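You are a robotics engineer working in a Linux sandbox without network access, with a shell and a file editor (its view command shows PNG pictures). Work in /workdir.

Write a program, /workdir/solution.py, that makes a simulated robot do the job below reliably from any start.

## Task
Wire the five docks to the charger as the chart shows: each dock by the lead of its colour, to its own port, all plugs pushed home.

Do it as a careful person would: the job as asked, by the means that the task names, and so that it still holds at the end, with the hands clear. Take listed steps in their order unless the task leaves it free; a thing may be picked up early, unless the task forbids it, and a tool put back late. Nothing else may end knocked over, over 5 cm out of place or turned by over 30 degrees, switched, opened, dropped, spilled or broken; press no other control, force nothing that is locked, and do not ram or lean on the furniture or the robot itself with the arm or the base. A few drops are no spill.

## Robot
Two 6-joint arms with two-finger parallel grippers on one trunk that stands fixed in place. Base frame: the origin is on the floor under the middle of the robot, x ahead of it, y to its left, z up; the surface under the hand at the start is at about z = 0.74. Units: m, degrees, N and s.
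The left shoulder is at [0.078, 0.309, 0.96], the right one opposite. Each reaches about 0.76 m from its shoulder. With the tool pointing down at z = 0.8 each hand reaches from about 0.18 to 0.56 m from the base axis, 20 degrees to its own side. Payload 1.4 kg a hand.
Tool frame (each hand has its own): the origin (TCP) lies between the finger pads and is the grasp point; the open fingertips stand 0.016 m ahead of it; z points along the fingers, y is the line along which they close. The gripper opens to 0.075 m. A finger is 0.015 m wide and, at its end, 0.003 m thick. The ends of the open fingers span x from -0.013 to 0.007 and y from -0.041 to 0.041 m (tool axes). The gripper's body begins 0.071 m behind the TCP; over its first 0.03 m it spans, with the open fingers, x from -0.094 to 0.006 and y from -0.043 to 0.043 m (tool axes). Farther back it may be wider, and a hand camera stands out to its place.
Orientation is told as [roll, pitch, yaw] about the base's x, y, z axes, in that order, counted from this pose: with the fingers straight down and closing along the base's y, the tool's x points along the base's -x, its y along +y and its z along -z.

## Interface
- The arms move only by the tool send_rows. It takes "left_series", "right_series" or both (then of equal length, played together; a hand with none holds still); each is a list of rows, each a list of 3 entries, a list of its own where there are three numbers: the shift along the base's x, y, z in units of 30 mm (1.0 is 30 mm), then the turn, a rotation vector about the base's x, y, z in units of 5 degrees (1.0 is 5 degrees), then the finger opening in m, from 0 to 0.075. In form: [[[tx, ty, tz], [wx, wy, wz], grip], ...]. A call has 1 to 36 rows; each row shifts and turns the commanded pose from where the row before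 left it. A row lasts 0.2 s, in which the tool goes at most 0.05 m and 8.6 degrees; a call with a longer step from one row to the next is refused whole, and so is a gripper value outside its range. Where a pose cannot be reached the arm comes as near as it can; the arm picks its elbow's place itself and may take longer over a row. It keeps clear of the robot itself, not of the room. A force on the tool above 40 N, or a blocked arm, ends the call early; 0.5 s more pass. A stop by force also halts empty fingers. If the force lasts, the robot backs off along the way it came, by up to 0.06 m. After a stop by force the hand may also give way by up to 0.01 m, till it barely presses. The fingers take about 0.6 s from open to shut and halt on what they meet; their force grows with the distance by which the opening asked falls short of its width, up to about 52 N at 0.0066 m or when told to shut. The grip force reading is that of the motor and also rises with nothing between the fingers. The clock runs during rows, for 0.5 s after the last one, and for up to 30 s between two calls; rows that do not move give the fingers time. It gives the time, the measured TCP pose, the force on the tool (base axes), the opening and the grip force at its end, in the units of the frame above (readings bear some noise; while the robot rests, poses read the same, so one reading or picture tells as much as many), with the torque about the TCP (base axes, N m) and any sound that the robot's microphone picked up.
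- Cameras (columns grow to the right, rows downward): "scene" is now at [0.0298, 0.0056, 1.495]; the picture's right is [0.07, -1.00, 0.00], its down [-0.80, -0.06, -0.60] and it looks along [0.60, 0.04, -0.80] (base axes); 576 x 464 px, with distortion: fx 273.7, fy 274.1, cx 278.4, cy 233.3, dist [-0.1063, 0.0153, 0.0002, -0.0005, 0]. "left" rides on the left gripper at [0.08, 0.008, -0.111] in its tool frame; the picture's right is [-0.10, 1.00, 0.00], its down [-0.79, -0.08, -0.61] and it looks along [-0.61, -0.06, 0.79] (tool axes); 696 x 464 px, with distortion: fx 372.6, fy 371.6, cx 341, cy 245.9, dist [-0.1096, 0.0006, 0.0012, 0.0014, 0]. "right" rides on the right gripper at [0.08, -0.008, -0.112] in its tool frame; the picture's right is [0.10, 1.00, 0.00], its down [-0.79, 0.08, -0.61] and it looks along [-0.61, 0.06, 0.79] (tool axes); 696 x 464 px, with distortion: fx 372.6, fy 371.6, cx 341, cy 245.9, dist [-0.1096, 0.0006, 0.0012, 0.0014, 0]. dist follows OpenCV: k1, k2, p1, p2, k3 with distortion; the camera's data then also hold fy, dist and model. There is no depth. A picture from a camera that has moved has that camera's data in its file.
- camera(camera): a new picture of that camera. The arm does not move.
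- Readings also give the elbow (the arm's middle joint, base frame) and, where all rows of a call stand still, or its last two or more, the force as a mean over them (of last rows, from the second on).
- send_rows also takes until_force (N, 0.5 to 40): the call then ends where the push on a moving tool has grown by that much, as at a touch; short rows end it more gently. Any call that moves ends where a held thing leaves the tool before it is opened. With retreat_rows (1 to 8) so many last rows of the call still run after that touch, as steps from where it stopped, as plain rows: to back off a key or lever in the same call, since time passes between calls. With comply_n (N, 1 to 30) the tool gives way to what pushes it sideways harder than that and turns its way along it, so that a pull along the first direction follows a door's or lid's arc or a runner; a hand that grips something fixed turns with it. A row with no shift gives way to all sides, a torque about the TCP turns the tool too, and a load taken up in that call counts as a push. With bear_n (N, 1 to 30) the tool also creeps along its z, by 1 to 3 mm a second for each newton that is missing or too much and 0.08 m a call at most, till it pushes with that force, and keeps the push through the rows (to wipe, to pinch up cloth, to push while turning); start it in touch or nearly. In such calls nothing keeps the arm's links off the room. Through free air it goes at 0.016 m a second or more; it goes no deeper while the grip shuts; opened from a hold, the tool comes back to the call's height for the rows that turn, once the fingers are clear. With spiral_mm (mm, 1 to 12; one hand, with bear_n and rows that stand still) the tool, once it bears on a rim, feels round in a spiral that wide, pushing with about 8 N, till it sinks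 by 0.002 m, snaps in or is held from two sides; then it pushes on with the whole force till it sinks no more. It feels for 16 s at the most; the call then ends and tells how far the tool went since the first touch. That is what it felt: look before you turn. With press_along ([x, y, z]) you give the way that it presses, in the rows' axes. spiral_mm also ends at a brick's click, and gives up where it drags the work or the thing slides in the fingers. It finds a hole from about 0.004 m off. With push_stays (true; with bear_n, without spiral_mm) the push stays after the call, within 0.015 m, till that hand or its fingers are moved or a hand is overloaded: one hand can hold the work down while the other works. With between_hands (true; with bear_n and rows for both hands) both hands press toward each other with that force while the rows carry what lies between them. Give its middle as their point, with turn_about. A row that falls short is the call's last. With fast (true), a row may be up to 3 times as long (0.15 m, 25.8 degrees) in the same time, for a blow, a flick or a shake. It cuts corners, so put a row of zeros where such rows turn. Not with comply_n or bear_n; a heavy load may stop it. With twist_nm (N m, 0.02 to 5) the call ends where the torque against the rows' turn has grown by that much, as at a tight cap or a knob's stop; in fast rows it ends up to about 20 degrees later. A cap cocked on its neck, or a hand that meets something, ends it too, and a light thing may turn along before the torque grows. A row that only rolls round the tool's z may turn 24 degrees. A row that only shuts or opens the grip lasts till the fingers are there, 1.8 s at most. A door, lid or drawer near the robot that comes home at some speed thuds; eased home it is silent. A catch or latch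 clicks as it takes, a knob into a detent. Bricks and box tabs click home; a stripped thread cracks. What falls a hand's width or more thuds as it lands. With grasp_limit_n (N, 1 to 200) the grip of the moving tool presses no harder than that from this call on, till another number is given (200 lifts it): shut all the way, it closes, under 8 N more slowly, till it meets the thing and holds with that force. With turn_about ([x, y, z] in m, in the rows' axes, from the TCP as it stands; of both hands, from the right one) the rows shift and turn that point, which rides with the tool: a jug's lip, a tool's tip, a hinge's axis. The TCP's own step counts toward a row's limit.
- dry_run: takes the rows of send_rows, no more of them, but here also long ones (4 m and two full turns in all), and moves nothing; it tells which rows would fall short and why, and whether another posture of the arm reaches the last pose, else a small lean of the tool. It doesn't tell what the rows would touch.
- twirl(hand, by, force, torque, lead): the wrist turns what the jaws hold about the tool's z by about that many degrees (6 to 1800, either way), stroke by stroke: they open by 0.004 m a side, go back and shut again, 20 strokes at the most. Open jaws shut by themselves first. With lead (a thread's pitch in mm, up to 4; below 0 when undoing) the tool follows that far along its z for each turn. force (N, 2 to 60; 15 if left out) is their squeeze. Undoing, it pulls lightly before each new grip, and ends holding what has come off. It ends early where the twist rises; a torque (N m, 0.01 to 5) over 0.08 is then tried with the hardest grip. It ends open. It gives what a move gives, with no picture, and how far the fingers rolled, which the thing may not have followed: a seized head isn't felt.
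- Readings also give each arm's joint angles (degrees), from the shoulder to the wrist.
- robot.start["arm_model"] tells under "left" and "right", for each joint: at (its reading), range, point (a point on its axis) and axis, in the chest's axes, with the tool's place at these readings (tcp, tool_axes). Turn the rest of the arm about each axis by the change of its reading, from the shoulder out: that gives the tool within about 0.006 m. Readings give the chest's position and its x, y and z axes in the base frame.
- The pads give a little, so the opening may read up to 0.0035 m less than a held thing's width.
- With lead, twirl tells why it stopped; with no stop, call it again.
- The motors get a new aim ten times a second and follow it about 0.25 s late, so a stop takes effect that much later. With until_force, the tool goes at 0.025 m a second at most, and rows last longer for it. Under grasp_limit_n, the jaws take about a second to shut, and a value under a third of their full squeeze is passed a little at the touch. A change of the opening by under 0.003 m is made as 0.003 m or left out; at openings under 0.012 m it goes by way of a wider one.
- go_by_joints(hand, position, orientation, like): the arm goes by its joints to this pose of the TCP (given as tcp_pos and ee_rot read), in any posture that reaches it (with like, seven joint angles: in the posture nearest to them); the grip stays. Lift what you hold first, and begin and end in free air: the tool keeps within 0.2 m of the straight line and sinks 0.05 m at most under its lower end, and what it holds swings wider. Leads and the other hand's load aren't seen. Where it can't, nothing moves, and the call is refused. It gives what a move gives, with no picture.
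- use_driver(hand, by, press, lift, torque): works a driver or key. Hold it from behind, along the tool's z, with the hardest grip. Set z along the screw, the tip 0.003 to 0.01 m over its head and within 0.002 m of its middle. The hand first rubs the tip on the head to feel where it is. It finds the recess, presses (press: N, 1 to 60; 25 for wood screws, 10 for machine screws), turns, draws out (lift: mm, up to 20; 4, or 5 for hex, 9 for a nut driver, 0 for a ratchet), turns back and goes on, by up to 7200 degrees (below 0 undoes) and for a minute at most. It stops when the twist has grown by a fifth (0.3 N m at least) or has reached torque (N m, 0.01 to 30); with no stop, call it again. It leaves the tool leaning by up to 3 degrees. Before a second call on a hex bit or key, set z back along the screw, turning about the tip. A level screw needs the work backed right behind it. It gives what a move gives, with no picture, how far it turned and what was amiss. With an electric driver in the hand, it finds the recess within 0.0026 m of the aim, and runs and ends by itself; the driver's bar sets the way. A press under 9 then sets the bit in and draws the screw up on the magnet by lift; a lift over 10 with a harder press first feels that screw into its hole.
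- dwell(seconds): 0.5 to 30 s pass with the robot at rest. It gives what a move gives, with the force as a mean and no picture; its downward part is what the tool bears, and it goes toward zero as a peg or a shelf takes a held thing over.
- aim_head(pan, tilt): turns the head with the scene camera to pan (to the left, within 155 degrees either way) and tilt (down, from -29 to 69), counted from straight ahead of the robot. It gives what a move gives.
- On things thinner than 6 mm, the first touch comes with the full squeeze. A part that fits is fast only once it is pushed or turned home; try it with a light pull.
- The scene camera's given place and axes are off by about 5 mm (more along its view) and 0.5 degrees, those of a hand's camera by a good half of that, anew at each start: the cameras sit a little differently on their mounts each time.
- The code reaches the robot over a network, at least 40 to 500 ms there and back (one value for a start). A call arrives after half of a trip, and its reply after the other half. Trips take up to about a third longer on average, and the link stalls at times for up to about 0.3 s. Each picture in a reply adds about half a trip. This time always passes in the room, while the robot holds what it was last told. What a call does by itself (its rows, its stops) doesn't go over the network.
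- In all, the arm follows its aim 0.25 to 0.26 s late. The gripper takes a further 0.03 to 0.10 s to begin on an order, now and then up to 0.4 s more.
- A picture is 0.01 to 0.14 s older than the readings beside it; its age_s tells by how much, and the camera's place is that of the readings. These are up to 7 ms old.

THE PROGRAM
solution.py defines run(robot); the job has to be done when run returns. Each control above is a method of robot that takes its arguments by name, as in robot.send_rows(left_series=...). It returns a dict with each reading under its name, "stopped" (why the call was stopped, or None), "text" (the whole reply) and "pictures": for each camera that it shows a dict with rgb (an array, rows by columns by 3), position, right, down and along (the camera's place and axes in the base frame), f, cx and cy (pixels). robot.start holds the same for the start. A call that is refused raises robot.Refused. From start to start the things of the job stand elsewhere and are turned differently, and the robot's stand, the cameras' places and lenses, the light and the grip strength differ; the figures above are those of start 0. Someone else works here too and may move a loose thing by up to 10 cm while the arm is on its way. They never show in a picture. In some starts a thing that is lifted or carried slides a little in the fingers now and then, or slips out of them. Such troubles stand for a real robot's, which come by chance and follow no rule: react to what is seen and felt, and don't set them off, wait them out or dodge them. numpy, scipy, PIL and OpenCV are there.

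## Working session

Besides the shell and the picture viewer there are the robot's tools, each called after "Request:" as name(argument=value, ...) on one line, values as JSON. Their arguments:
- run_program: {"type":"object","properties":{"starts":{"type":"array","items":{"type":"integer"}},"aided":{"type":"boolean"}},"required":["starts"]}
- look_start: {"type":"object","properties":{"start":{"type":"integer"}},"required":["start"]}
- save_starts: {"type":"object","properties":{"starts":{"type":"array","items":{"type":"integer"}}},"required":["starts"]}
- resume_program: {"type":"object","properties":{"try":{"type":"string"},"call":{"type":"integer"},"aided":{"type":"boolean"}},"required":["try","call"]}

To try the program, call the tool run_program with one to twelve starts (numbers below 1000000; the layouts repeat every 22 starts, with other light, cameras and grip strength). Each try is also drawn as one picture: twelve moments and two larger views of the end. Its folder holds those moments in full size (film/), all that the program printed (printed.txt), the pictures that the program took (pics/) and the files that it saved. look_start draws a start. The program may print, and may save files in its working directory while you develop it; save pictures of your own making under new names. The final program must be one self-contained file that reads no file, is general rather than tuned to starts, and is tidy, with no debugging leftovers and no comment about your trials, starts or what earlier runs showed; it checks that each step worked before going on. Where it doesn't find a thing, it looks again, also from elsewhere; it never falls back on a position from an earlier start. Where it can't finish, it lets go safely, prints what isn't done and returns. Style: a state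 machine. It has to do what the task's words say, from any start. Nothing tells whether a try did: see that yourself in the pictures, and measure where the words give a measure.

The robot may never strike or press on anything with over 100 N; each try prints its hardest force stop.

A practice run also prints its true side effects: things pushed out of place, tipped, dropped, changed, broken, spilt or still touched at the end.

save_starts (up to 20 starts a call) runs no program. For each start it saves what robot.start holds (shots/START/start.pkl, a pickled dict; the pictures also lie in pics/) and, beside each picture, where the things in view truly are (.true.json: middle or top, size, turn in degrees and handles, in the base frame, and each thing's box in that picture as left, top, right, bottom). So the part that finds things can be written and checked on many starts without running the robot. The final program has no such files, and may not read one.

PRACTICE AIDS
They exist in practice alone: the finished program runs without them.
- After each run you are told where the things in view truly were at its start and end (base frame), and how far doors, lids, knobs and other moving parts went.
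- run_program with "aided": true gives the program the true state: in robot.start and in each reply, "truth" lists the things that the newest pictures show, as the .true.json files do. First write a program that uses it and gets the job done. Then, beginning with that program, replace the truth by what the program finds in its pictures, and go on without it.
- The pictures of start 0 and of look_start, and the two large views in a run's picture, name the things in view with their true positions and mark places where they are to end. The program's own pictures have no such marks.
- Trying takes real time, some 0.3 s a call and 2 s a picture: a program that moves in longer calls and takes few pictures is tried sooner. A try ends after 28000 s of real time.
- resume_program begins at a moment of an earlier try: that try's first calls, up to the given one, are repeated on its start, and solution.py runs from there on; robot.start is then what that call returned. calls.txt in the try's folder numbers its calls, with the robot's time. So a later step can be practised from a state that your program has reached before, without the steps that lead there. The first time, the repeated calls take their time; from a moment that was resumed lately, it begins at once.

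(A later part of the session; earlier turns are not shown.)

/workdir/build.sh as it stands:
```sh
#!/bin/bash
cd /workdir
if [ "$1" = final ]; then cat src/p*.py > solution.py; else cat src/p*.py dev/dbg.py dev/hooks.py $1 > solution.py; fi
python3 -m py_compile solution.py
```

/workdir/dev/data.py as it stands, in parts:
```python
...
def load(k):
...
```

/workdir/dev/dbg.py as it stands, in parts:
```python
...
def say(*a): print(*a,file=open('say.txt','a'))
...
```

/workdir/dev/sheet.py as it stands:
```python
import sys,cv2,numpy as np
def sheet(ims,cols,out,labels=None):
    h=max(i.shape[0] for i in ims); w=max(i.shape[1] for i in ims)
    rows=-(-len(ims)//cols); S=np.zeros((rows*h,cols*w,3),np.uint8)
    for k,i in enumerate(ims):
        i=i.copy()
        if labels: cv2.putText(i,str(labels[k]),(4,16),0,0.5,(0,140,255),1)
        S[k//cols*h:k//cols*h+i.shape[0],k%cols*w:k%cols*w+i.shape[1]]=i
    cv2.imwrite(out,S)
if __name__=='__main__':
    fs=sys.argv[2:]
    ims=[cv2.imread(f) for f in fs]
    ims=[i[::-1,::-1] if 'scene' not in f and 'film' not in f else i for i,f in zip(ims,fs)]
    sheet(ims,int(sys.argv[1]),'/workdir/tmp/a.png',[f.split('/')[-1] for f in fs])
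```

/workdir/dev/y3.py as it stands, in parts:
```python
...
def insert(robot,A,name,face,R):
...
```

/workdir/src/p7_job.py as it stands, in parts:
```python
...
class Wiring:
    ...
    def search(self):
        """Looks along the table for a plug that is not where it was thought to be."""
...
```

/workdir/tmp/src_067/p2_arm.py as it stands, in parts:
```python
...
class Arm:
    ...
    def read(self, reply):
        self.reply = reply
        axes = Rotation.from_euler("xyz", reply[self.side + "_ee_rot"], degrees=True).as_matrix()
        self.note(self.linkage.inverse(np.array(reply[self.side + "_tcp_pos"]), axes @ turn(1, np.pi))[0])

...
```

View /workdir/tmp/b.png

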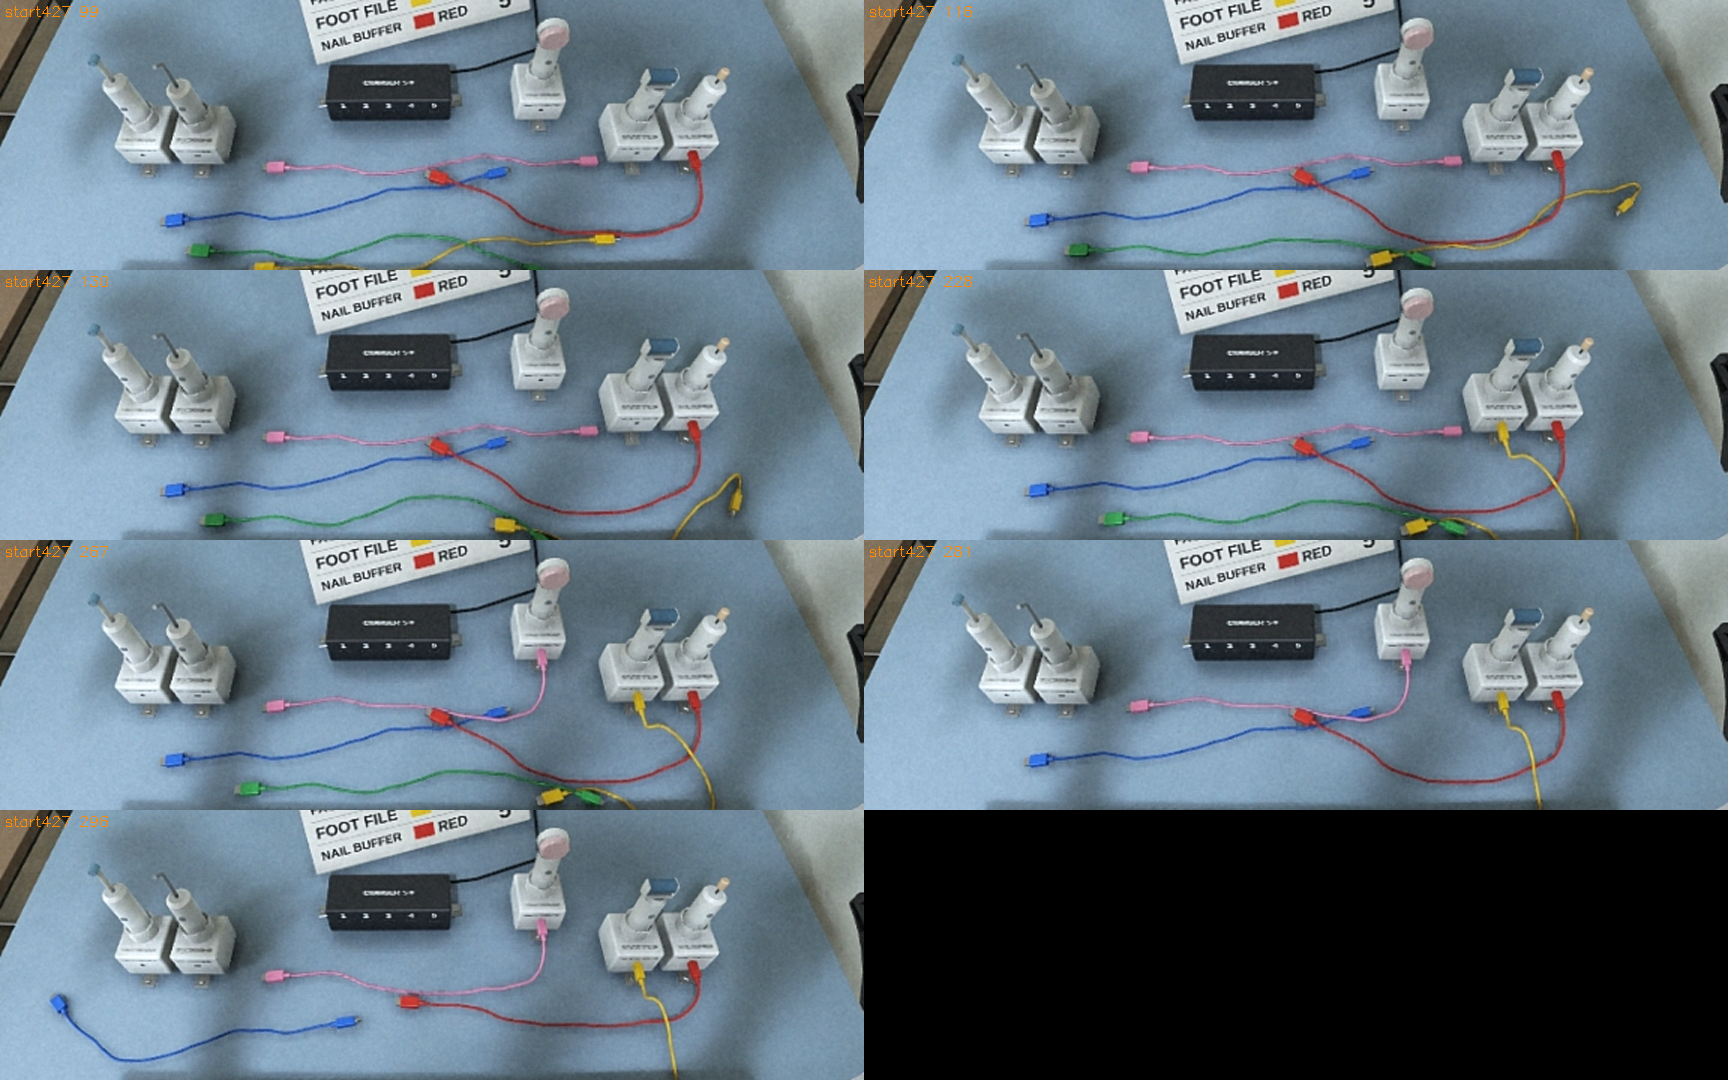

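View /workdir/tmp/a.png

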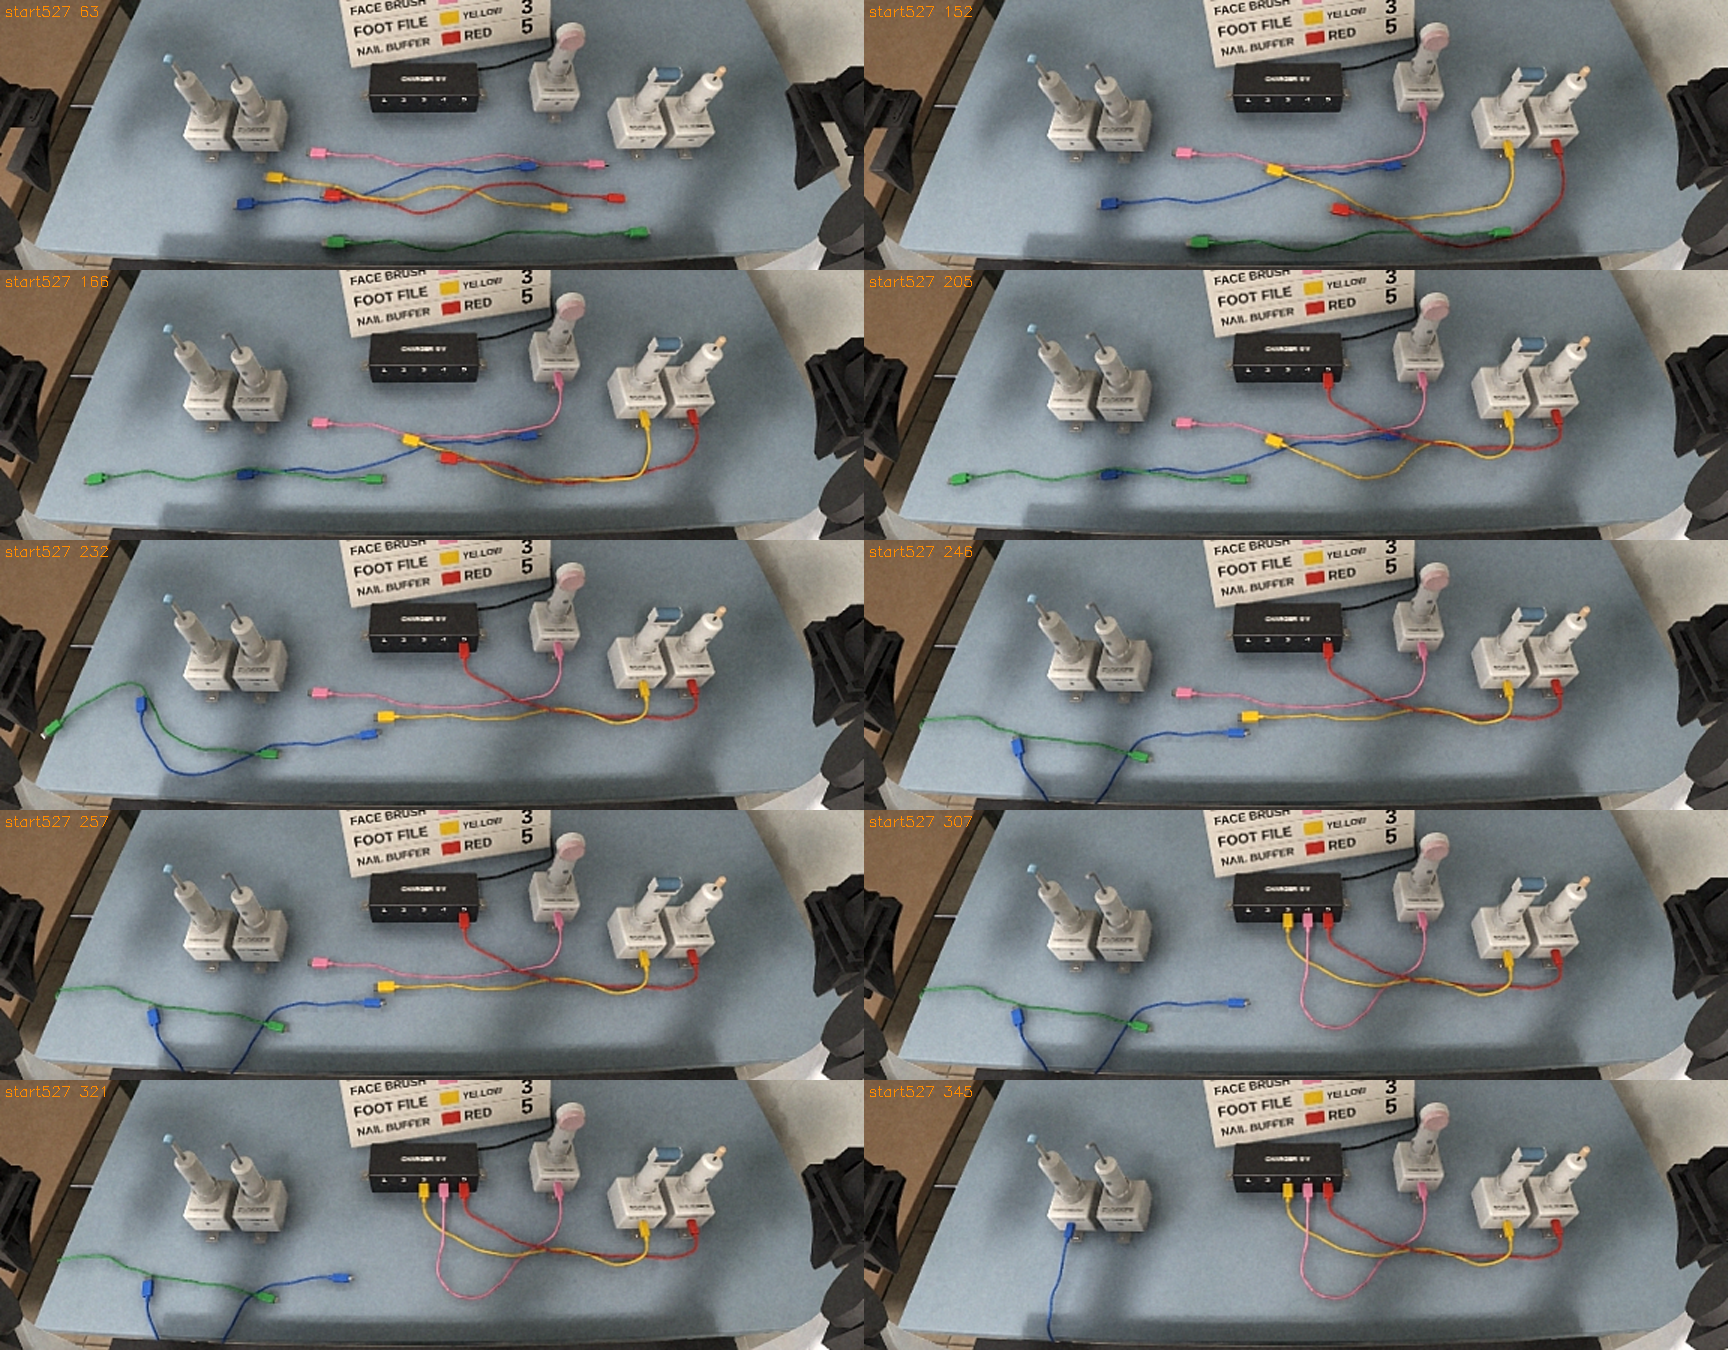

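```bash
cd /workdir && python3 - <<'E'
import re,glob,collections
n=0
for f in sorted(glob.glob('runs/0[3-7]*/say.txt')):
    L=open(f).read().split('\n')
    if not any('socket err' in l for l in L): continue
    n+=1
    for i,l in enumerate(L[:-1]):
        if 'notseen' in l and L[i+1].startswith('-- choose'): print('swap',f[5:17],L[i+1][10:],l.strip()[:70])
print(n)
W=collections.defaultdict(list); stops=collections.Counter()
for f in sorted(glob.glob('runs/0[4-7]*/say.txt')):
    st=None
    for l in open(f):
        m=re.match(r'-- (\w+) #(\d+) t=\d+ ?(\w*)',l)
        if m: st=m
        m=re.search(r'low .* w ([\d.]+) .*width ([\d.]+)',l)
        if m and st[3]: W[st[3][1]].append(float(m[2]))
        if l.startswith('STOP') and 'force' in l and st[1] not in('push','align'): print(f[5:17],st[0][3:],l[5:110].strip(),'BODY'*('body' in l))
for k,v in W.items(): print(k,sorted(collections.Counter(x for x in v if x<0.022).items()))
E
cat dev/dbg.py | head -50; cat dev/peek.py
```

```text
swap 031_start2/s #408 t=910 Bs notseen near [0.39 0.15] true [0.395, 0.141, 0.753]
swap 031_start2/s #412 t=919 Bs notseen near [0.4  0.57] true [0.395, 0.141, 0.753]
swap 031_start2/s #416 t=928 Bs notseen near [0.4  0.14] true [0.395, 0.141, 0.753]
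swap 031_start2/s #420 t=938 Bs notseen near [0.4  0.57] true [0.395, 0.141, 0.753]
swap 031_start2/s #424 t=946 Bs notseen near [0.4  0.14] true [0.395, 0.141, 0.753]
swap 031_start2/s #428 t=955 Bs notseen near [0.4  0.57] true [0.395, 0.141, 0.753]
swap 031_start2/s #432 t=964 Bs notseen near [0.4  0.14] true [0.395, 0.141, 0.753]
swap 031_start2/s #436 t=973 Bs notseen near [0.4  0.57] true [0.395, 0.141, 0.753]
swap 031_start7/s #108 t=228 Rf notseen near [ 0.35 -0.18] true [0.361, 0.298, 0.748]
swap 036_start11/ #126 t=281 Pf notseen near [ 0.47 -0.28] true [0.505, 0.199, 0.745]
swap 041_start16/ #170 t=436 Rf notseen near [ 0.41 -0.17] true [0.435, 0.32, 0.748]
swap 041_start19/ #90 t=203 Pf notseen near [ 0.52 -0.29] true [0.54, 0.2, 0.745]
swap 041_start3/s #423 t=1053 Bs notseen near [0.3 0.2] true [0.302, 0.198, 0.748]
swap 052_start227 #164 t=350 Rf notseen near [ 0.35 -0.19] true [0.358, 0.3, 0.748]
swap 052_start227 #549 t=1214 Bs notseen near [0.3 0.7] true [0.262, 0.703, 0.779]
swap 060_start249 #135 t=339 Rf notseen near [ 0.35 -0.19] true [0.361, 0.299, 0.748]
swap 060_start253 #120 t=261 Pf notseen near [ 0.47 -0.29] true [0.505, 0.199, 0.745]
swap 067_start451 #120 t=256 Pf notseen near [ 0.47 -0.29] true [0.505, 0.199, 0.745]
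swap 067_start495 #123 t=280 Bs notseen near [0.41 0.32] true [0.441, -0.172, 0.745]
swap 067_start495 #127 t=290 Pf notseen near [ 0.47 -0.29] true [0.505, 0.199, 0.745]
swap 072_start511 #124 t=278 Pf notseen near [ 0.49 -0.28] true [0.515, 0.197, 0.745]
swap 072_start527 #207 t=438 Bf notseen near [0.28 0.29] true [0.285, 0.299, 0.745]
109
041_start16/ recover #104 t=253 Ps stopped in row 5 (left hand): the force on the tool passed its limit at 40 N (the readings are from after 
041_start3/s grasp #528 t=1300 Bs stopped in row 1 (left hand): the force on the tool passed its limit at 40 N (the readings are from after 
052_start236 recover #147 t=324 Ps stopped in row 5 (left hand): the force on the tool passed its limit at 40 N (the readings are from after 
067_start427 carry #115 t=251 Ys stopped in row 12 (right hand): the force on the tool passed its limit at 60 N (the readings are from aft BODY
072_start427 set_aside #107 t=221 Ys stopped in row 3 (right hand): the force on the tool passed its limit at 40 N (the readings are from afte 
072_start427 tug #963 t=2256 Yf stopped in row 13 (right hand): the force on the tool passed its limit at 41 N (the readings are from aft 
s [(0.0, 12), (0.0096, 3), (0.0097, 7), (0.0098, 1), (0.0099, 14), (0.01, 20), (0.0101, 25), (0.0104, 1), (0.0115, 3), (0.0116, 2), (0.0117, 4), (0.0118, 31), (0.0119, 47), (0.012, 203), (0.0121, 89), (0.0122, 58), (0.0123, 3), (0.0136, 1), (0.0148, 2), (0.0152, 5), (0.0155, 2), (0.0156, 4), (0.0157, 1), (0.0159, 1), (0.016, 1), (0.0161, 2), (0.0164, 1), (0.0176, 1)]
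f [(0.0, 3), (0.0099, 5), (0.01, 5), (0.0101, 15), (0.0102, 3), (0.0103, 1), (0.0112, 1), (0.0155, 4), (0.0156, 4), (0.0157, 10), (0.0158, 53), (0.0159, 45), (0.016, 215), (0.0161, 124), (0.0162, 49), (0.0163, 13), (0.0164, 4), (0.0166, 1), (0.0171, 1), (0.0172, 1), (0.0174, 1), (0.0175, 2), (0.0179, 1), (0.0184, 2)]

import pickle, copy
np.set_printoptions(precision=4,suppress=True,linewidth=220)
def say(*a): print(*a,file=open('say.txt','a'))
class Rec:
    """robot wrapper: counts calls, keeps truth"""
    def __init__(s,robot): s.r=robot; s.start=robot.start; s.Refused=robot.Refused; s.n=0; s.clock=0; s.truth={}; s.log=[]; s.pics=[]
    def __getattr__(s,name):
        f=getattr(s.r,name)
        def g(**k):
            r=f(**k); s.n+=1; s.clock=r.get('clock',s.clock)
            for t in r.get('truth') or []: s.truth[t['name']]=t
            if r.get('stopped'): say('STOP',r['stopped'])
            if r.get('heard'): say('HEARD',r['heard'])
            return r
        return g
def tr(robot,name):
    t=robot.truth.get(name)
    if t: say('   truth',name,t['centre'],t['yaw'],t['tilt'])
    return t
def go(A,p,R,tag='go',**k):
    p=np.array(p,float); A.move((p,R),**k); rep(A,p,R,tag)
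def rep(A,p,R,tag):
    pp,RR=A.pose; say(tag,A.side,'#%d'%A.robot.n,p,'err',((pp-p)*1e3).round(1),(spin_between(RR,R)/DEG).round(1),'F',A.reply[A.side+'_contact_force'],'w',A.width)
def T(y,p,r=0): return tool_axes(y*DEG,p*DEG,r*DEG)
CAL0={'left': [-0.000715, -0.013241, 0.008592, -0.010227, 0.003539, -0.018569, 0.003173, -0.001595, 0.000231, -0.004638, -0.014363, -0.000589, 0.004551, 0.001162, 0.001274, 0.00384, 0.001396, 0.000524, 0.0, 0.001745, 0.0, -0.0, 0.001242, 0.000614, 0.005619, 0.000425, 0.0], 'right': [-0.001831, -0.015819, -0.002902, 0.088681, -0.005294, 0.072135, 0.028257, -0.003252, -0.004753, -3e-05, -0.010557, -0.000781, -9.1e-05, 0.002093, 0.001332, 0.00384, 0.001396, 0.000524, 0.0, 0.001745, 0.0, 0.0, 0.001738, 0.003448, 0.007808, -0.000311, 0.0]}

def run(robot):
    s=robot.start
    for k in ('right_tcp_pos','right_ee_rot','right_width','right_joint angles','right_contact_force','left_tcp_pos','heard','stopped'): print(k,s.get(k))
    r=robot.camera(camera='scene'); robot.camera(camera='right')
    robot.dwell(seconds=3); r=robot.camera(camera='scene')
```

```bash
cd /workdir && ./build.sh dev/peek.py
```

```text
(no output)
```

Request:
resume_program(try="072_start427", call=107)

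```text
start 427: the program ran to its end; ended at 226 s after 4 calls; force stops 0; side effects: charge yellow lead b is still touched; picture: runs/073_start427/film.png
truly, at the start (base frame, m): blue lead middle [0.33, 0.121, 0.742]; blue flat plug middle [0.291, 0.364, 0.745], turned 8.0 degrees; blue small plug middle [0.369, -0.121, 0.745], turned -171.0 degrees; green lead middle [0.251, 0.069, 0.743]; green flat plug middle [0.246, 0.314, 0.745], turned -1.0 degrees; green small plug middle [0.218, -0.166, 0.745], turned 157.0 degrees; pink lead middle [0.383, -0.025, 0.742]; pink flat plug middle [0.379, 0.221, 0.745], turned 1.0 degrees; pink small plug middle [0.386, -0.271, 0.745], turned -179.0 degrees; yellow lead middle [0.243, -0.028, 0.742]; yellow flat plug middle [0.222, 0.215, 0.745], turned 4.0 degrees; yellow small plug middle [0.261, -0.272, 0.745], turned -180.0 degrees; red lead middle [0.319, -0.027, 0.743]; red flat plug middle [0.329, 0.219, 0.746], turned -4.0 degrees; red small plug middle [0.319, -0.272, 0.745], turned -179.0 degrees; cordless face brush middle [0.513, -0.2, 0.865], turned -90.0 degrees
truly, at the end (base frame, m): blue lead middle [0.321, 0.119, 0.742]; blue flat plug middle [0.291, 0.364, 0.745], turned 8.0 degrees; blue small plug middle [0.368, -0.123, 0.745], turned -161.0 degrees; green lead middle [0.248, 0.069, 0.744]; green flat plug middle [0.246, 0.314, 0.745], turned -1.0 degrees; green small plug middle [0.216, -0.17, 0.745], turned 163.0 degrees; pink lead middle [0.384, -0.025, 0.742]; pink flat plug middle [0.379, 0.221, 0.745], turned 1.0 degrees; pink small plug middle [0.386, -0.271, 0.745], turned -179.0 degrees; yellow lead middle [0.247, -0.046, 0.76]; yellow flat plug middle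 [0.224, 0.196, 0.745], turned 7.0 degrees; yellow small plug middle [0.258, -0.269, 0.767], turned -179.0 degrees; red lead middle [0.291, -0.261, 0.748]; red flat plug middle [0.36, -0.039, 0.746], turned -17.0 degrees; red small plug middle [0.37, -0.43, 0.774], turned -90.0 degrees; cordless foot file middle [0.433, -0.34, 0.86], turned -90.0 degrees
right_tcp_pos [0.2593, -0.2686, 0.7958]
right_ee_rot [0.5, 10.9, 90.9]
right_width 0.0121
right_joint angles [28.0, 11.4, 0.0, 142.8, 31.3, 99.5, -62.4]
right_contact_force [0.1, -1.0, -3.8]
left_tcp_pos [0.2193, 0.5068, 1.0007]
heard None
stopped None
```

Request:
resume_program(try="072_start427", call=108)

```text
start 427: the program ran to its end; ended at 227 s after 4 calls; force stops 1, the hardest at 40 N; side effects: charge yellow lead b is still touched; charge red lead is still touched; picture: runs/074_start427/film.png
truly, at the start (base frame, m): blue lead middle [0.33, 0.121, 0.742]; blue flat plug middle [0.291, 0.364, 0.745], turned 8.0 degrees; blue small plug middle [0.369, -0.121, 0.745], turned -171.0 degrees; green lead middle [0.251, 0.069, 0.743]; green flat plug middle [0.246, 0.314, 0.745], turned -1.0 degrees; green small plug middle [0.218, -0.166, 0.745], turned 157.0 degrees; pink lead middle [0.383, -0.025, 0.742]; pink flat plug middle [0.379, 0.221, 0.745], turned 1.0 degrees; pink small plug middle [0.386, -0.271, 0.745], turned -179.0 degrees; yellow lead middle [0.243, -0.028, 0.742]; yellow flat plug middle [0.222, 0.215, 0.745], turned 4.0 degrees; yellow small plug middle [0.261, -0.272, 0.745], turned -180.0 degrees; red lead middle [0.319, -0.027, 0.743]; red flat plug middle [0.329, 0.219, 0.746], turned -4.0 degrees; red small plug middle [0.319, -0.272, 0.745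], turned -179.0 degrees; cordless face brush middle [0.513, -0.2, 0.865], turned -90.0 degrees
truly, at the end (base frame, m): blue lead middle [0.323, 0.12, 0.742]; blue flat plug middle [0.291, 0.364, 0.745], turned 8.0 degrees; blue small plug middle [0.369, -0.123, 0.745], turned -167.0 degrees; green lead middle [0.25, 0.069, 0.743]; green flat plug middle [0.246, 0.314, 0.745], turned -1.0 degrees; green small plug middle [0.217, -0.168, 0.745], turned 159.0 degrees; pink lead middle [0.384, -0.025, 0.742]; pink flat plug middle [0.379, 0.221, 0.745], turned 1.0 degrees; pink small plug middle [0.386, -0.271, 0.745], turned -179.0 degrees; yellow lead middle [0.244, -0.027, 0.754]; yellow flat plug middle [0.222, 0.215, 0.745], turned 4.0 degrees; yellow small plug middle [0.27, -0.265, 0.795], turned -177.0 degrees; red lead middle [0.299, -0.251, 0.766]; red flat plug middle [0.364, -0.031, 0.746], turned -26.0 degrees; cordless foot file middle [0.433, -0.34, 0.86], turned -90.0 degrees; cordless nail buffer middle [0.433, -0.43, 0.861], turned -90.0 degrees
right_tcp_pos [0.2683, -0.2636, 0.8048]
right_ee_rot [-0.5, 10.6, 95.2]
right_width 0.0134
right_joint angles [28.7, 9.4, 0.0, 142.1, 32.3, 99.9, -66.2]
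right_contact_force [-0.5, 1.2, 2.2]
left_tcp_pos [0.2195, 0.5067, 1.0007]
heard None
stopped stopped in row 3 (right hand): the force on the tool passed its limit at 40 N (the readings are from after the stop); the commanded pose is now the measured one
```

```bash
cd /workdir && python3 - <<'E'
import cv2,glob,sys,numpy as np
sys.path.insert(0,'dev')
from sheet import sheet
ims=[]
for r in ('073','074'):
    fs=sorted(glob.glob(f'runs/{r}_start427/pics/*.png'))[-3:]
    for f in fs[:2]:
        im=cv2.imread(f)
        ims.append(cv2.resize(im[200:440,230:576],None,fx=2,fy=2,interpolation=cv2.INTER_CUBIC) if 'scene' in f else im[::-1,::-1])
sheet(ims,2,'tmp/a.png')
E
```

```text
(no output)
```

View /workdir/tmp/a.png

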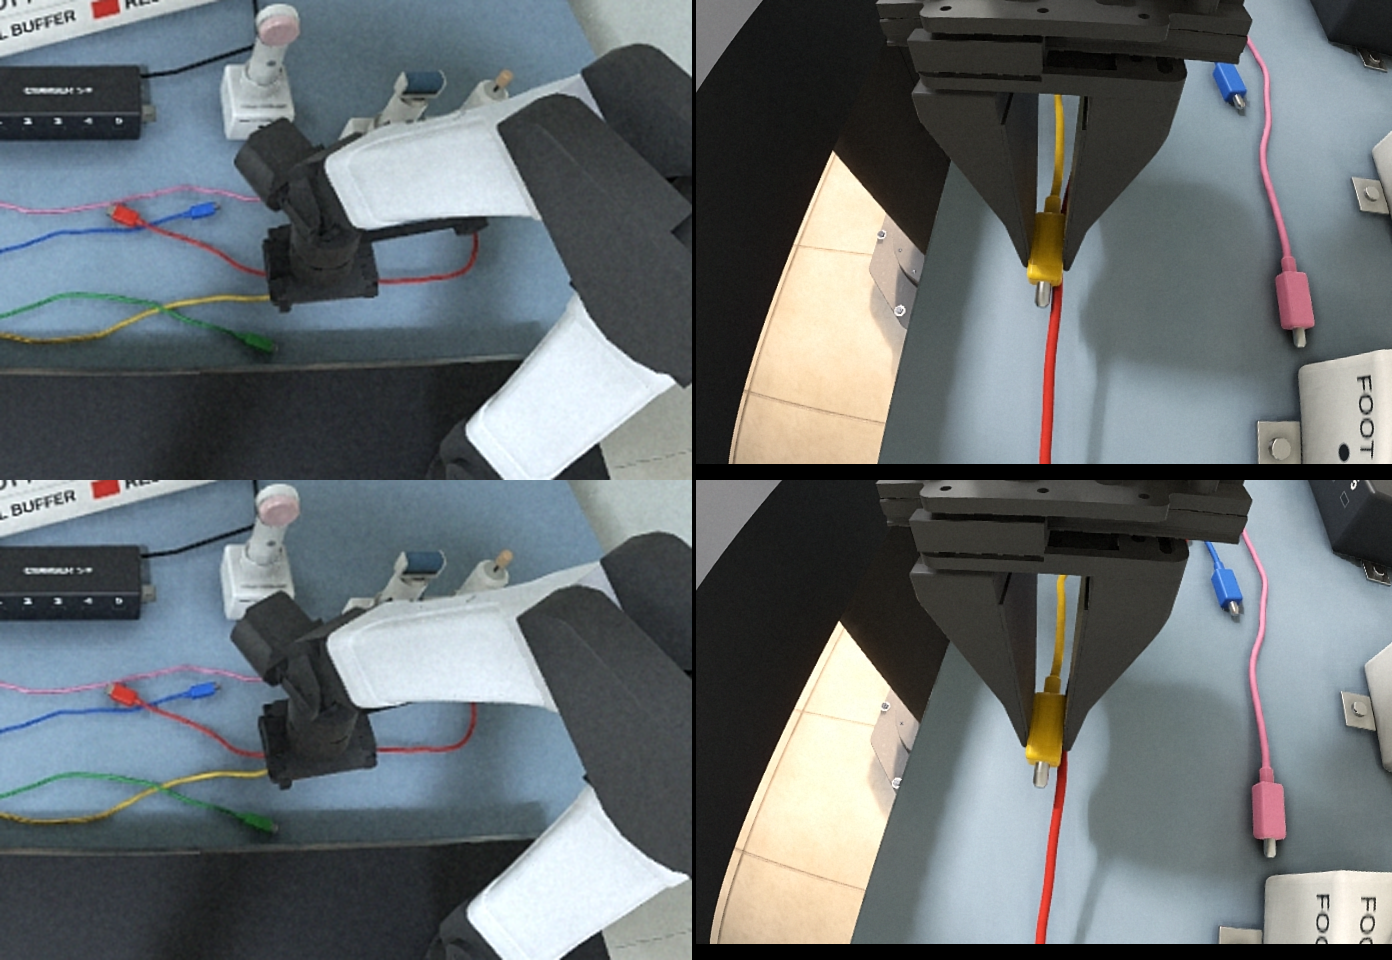

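```bash
cd /workdir && python3 dev/brief.py 072_start527 400 640 | cut -c1-200 | head -14; python3 - <<'E'
import sys; sys.path.insert(0,'/workdir/dev')
from data import *
D=pickle.load(open('runs/072_start527/log.pkl','rb')); ims=[];lab=[]
for r in D['log']:
    if r['what']=='head' and 340<r['n']<520:
        im=cv2.imdecode(r['view']['rgb'],1)[...,::-1]
        ims.append(cv2.resize(im[270:400,40:260],None,fx=2,fy=2,interpolation=cv2.INTER_CUBIC)); lab.append(r['n'])
sheet(ims[:12],4,'tmp/a.png',lab)
E
grep -l -E "thud" runs/0[4-7]*/say.txt | tr '\n' ' '; grep -c -E "^-- tug" runs/0[5-7]*/say.txt | grep -v ':0' | sed 's/runs.//; s/.say.txt//' | tr '\n' ' '
```

```text
Bf #401 search#401 tug#401 piece [0.258 0.375] left 0 to [0.3 0.33]
Bf #414 search#414 tug#414 piece [0.218 0.347] left -12 to [0.33 0.33] land [-1.4 0.8 3.9] fixed
Bf #428 search#428 tug#428 piece [0.236 0.363] left -12 to [0.33 0.33] land [-1.6 0.7 3.8] fixed
Bf #442 search#442 tug#442 piece [0.228 0.311] left -12 to [0.33 0.33] land [0.5 -0.2 3.6] fixed
Bf #456 search#456 tug#456 piece [0.254 0.373] left 0 to [0.3 0.33]
Bf #469 search#469 tug#469 piece [0.244 0.327] left -12 to [0.33 0.33] !! SETBACK something is in the fingers' way at Bf recover#474
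Bf #477 search#477 tug#477 piece [0.252 0.345] left -12 to [0.33 0.33] land [-1.2 0.6 3.4] fixed
Bf #491 search#491 tug#491 piece [0.272 0.341] left 15 to [0.285 0.33] land [-1.9 2.4 0.5] fixed !! SETBACK the fingers closed to 0.0 m on the cord of Bf recover#497
Bf #501 search#501 tug#501 piece [0.211 0.306] left -12 to [0.33 0.33] land [-0.5 0.1 3.7] fixed
Bf #515 search#515 tug#515 piece [0.277 0.385] left 0 to [0.33 0.33] land [0.1 1.4 1.8] fixed
Bf #529 search#529 tug#529 piece [0.253 0.323] left 0 to [0.3 0.3] !! SETBACK the fingers closed to 0.0006 m on the cord of Bf recover#534
Gs #538 notseen x1 true [0.054, 0.831, 0.005] search#540 notseen x6 true [0.054, 0.831, 0.005] tug#554 !! SETBACK no piece of the cord of Gs can be taken recover#556
Gs #558 notseen x1 true [0.054, 0.831, 0.005] search#560 tug#560 !! SETBACK no piece of the cord of Gs can be taken recover#562
runs/052_start220/say.txt runs/067_start427/say.txt runs/072_start427/say.txt runs/072_start527/say.txt 050_start8:1 051_start3:2 052_start220:56 052_start223:1 052_start224:1 052_start226:1 052_start227:10 052_start228:1 052_start234:1 052_start236:3 052_start237:3 052_start239:1 053_start220:2 054_start227:4 055_start227:3 057_start227:1 060_start242:1 060_start244:2 060_start249:3 060_start252:1 060_start260:2 060_start262:1 067_start125:1 067_start308:1 067_start419:1 067_start427:50 067_start451:1 067_start464:18 067_start466:2 067_start498:1 072_start427:48 072_start513:1 072_start514:3 072_start527:47 072_start532:1 
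```

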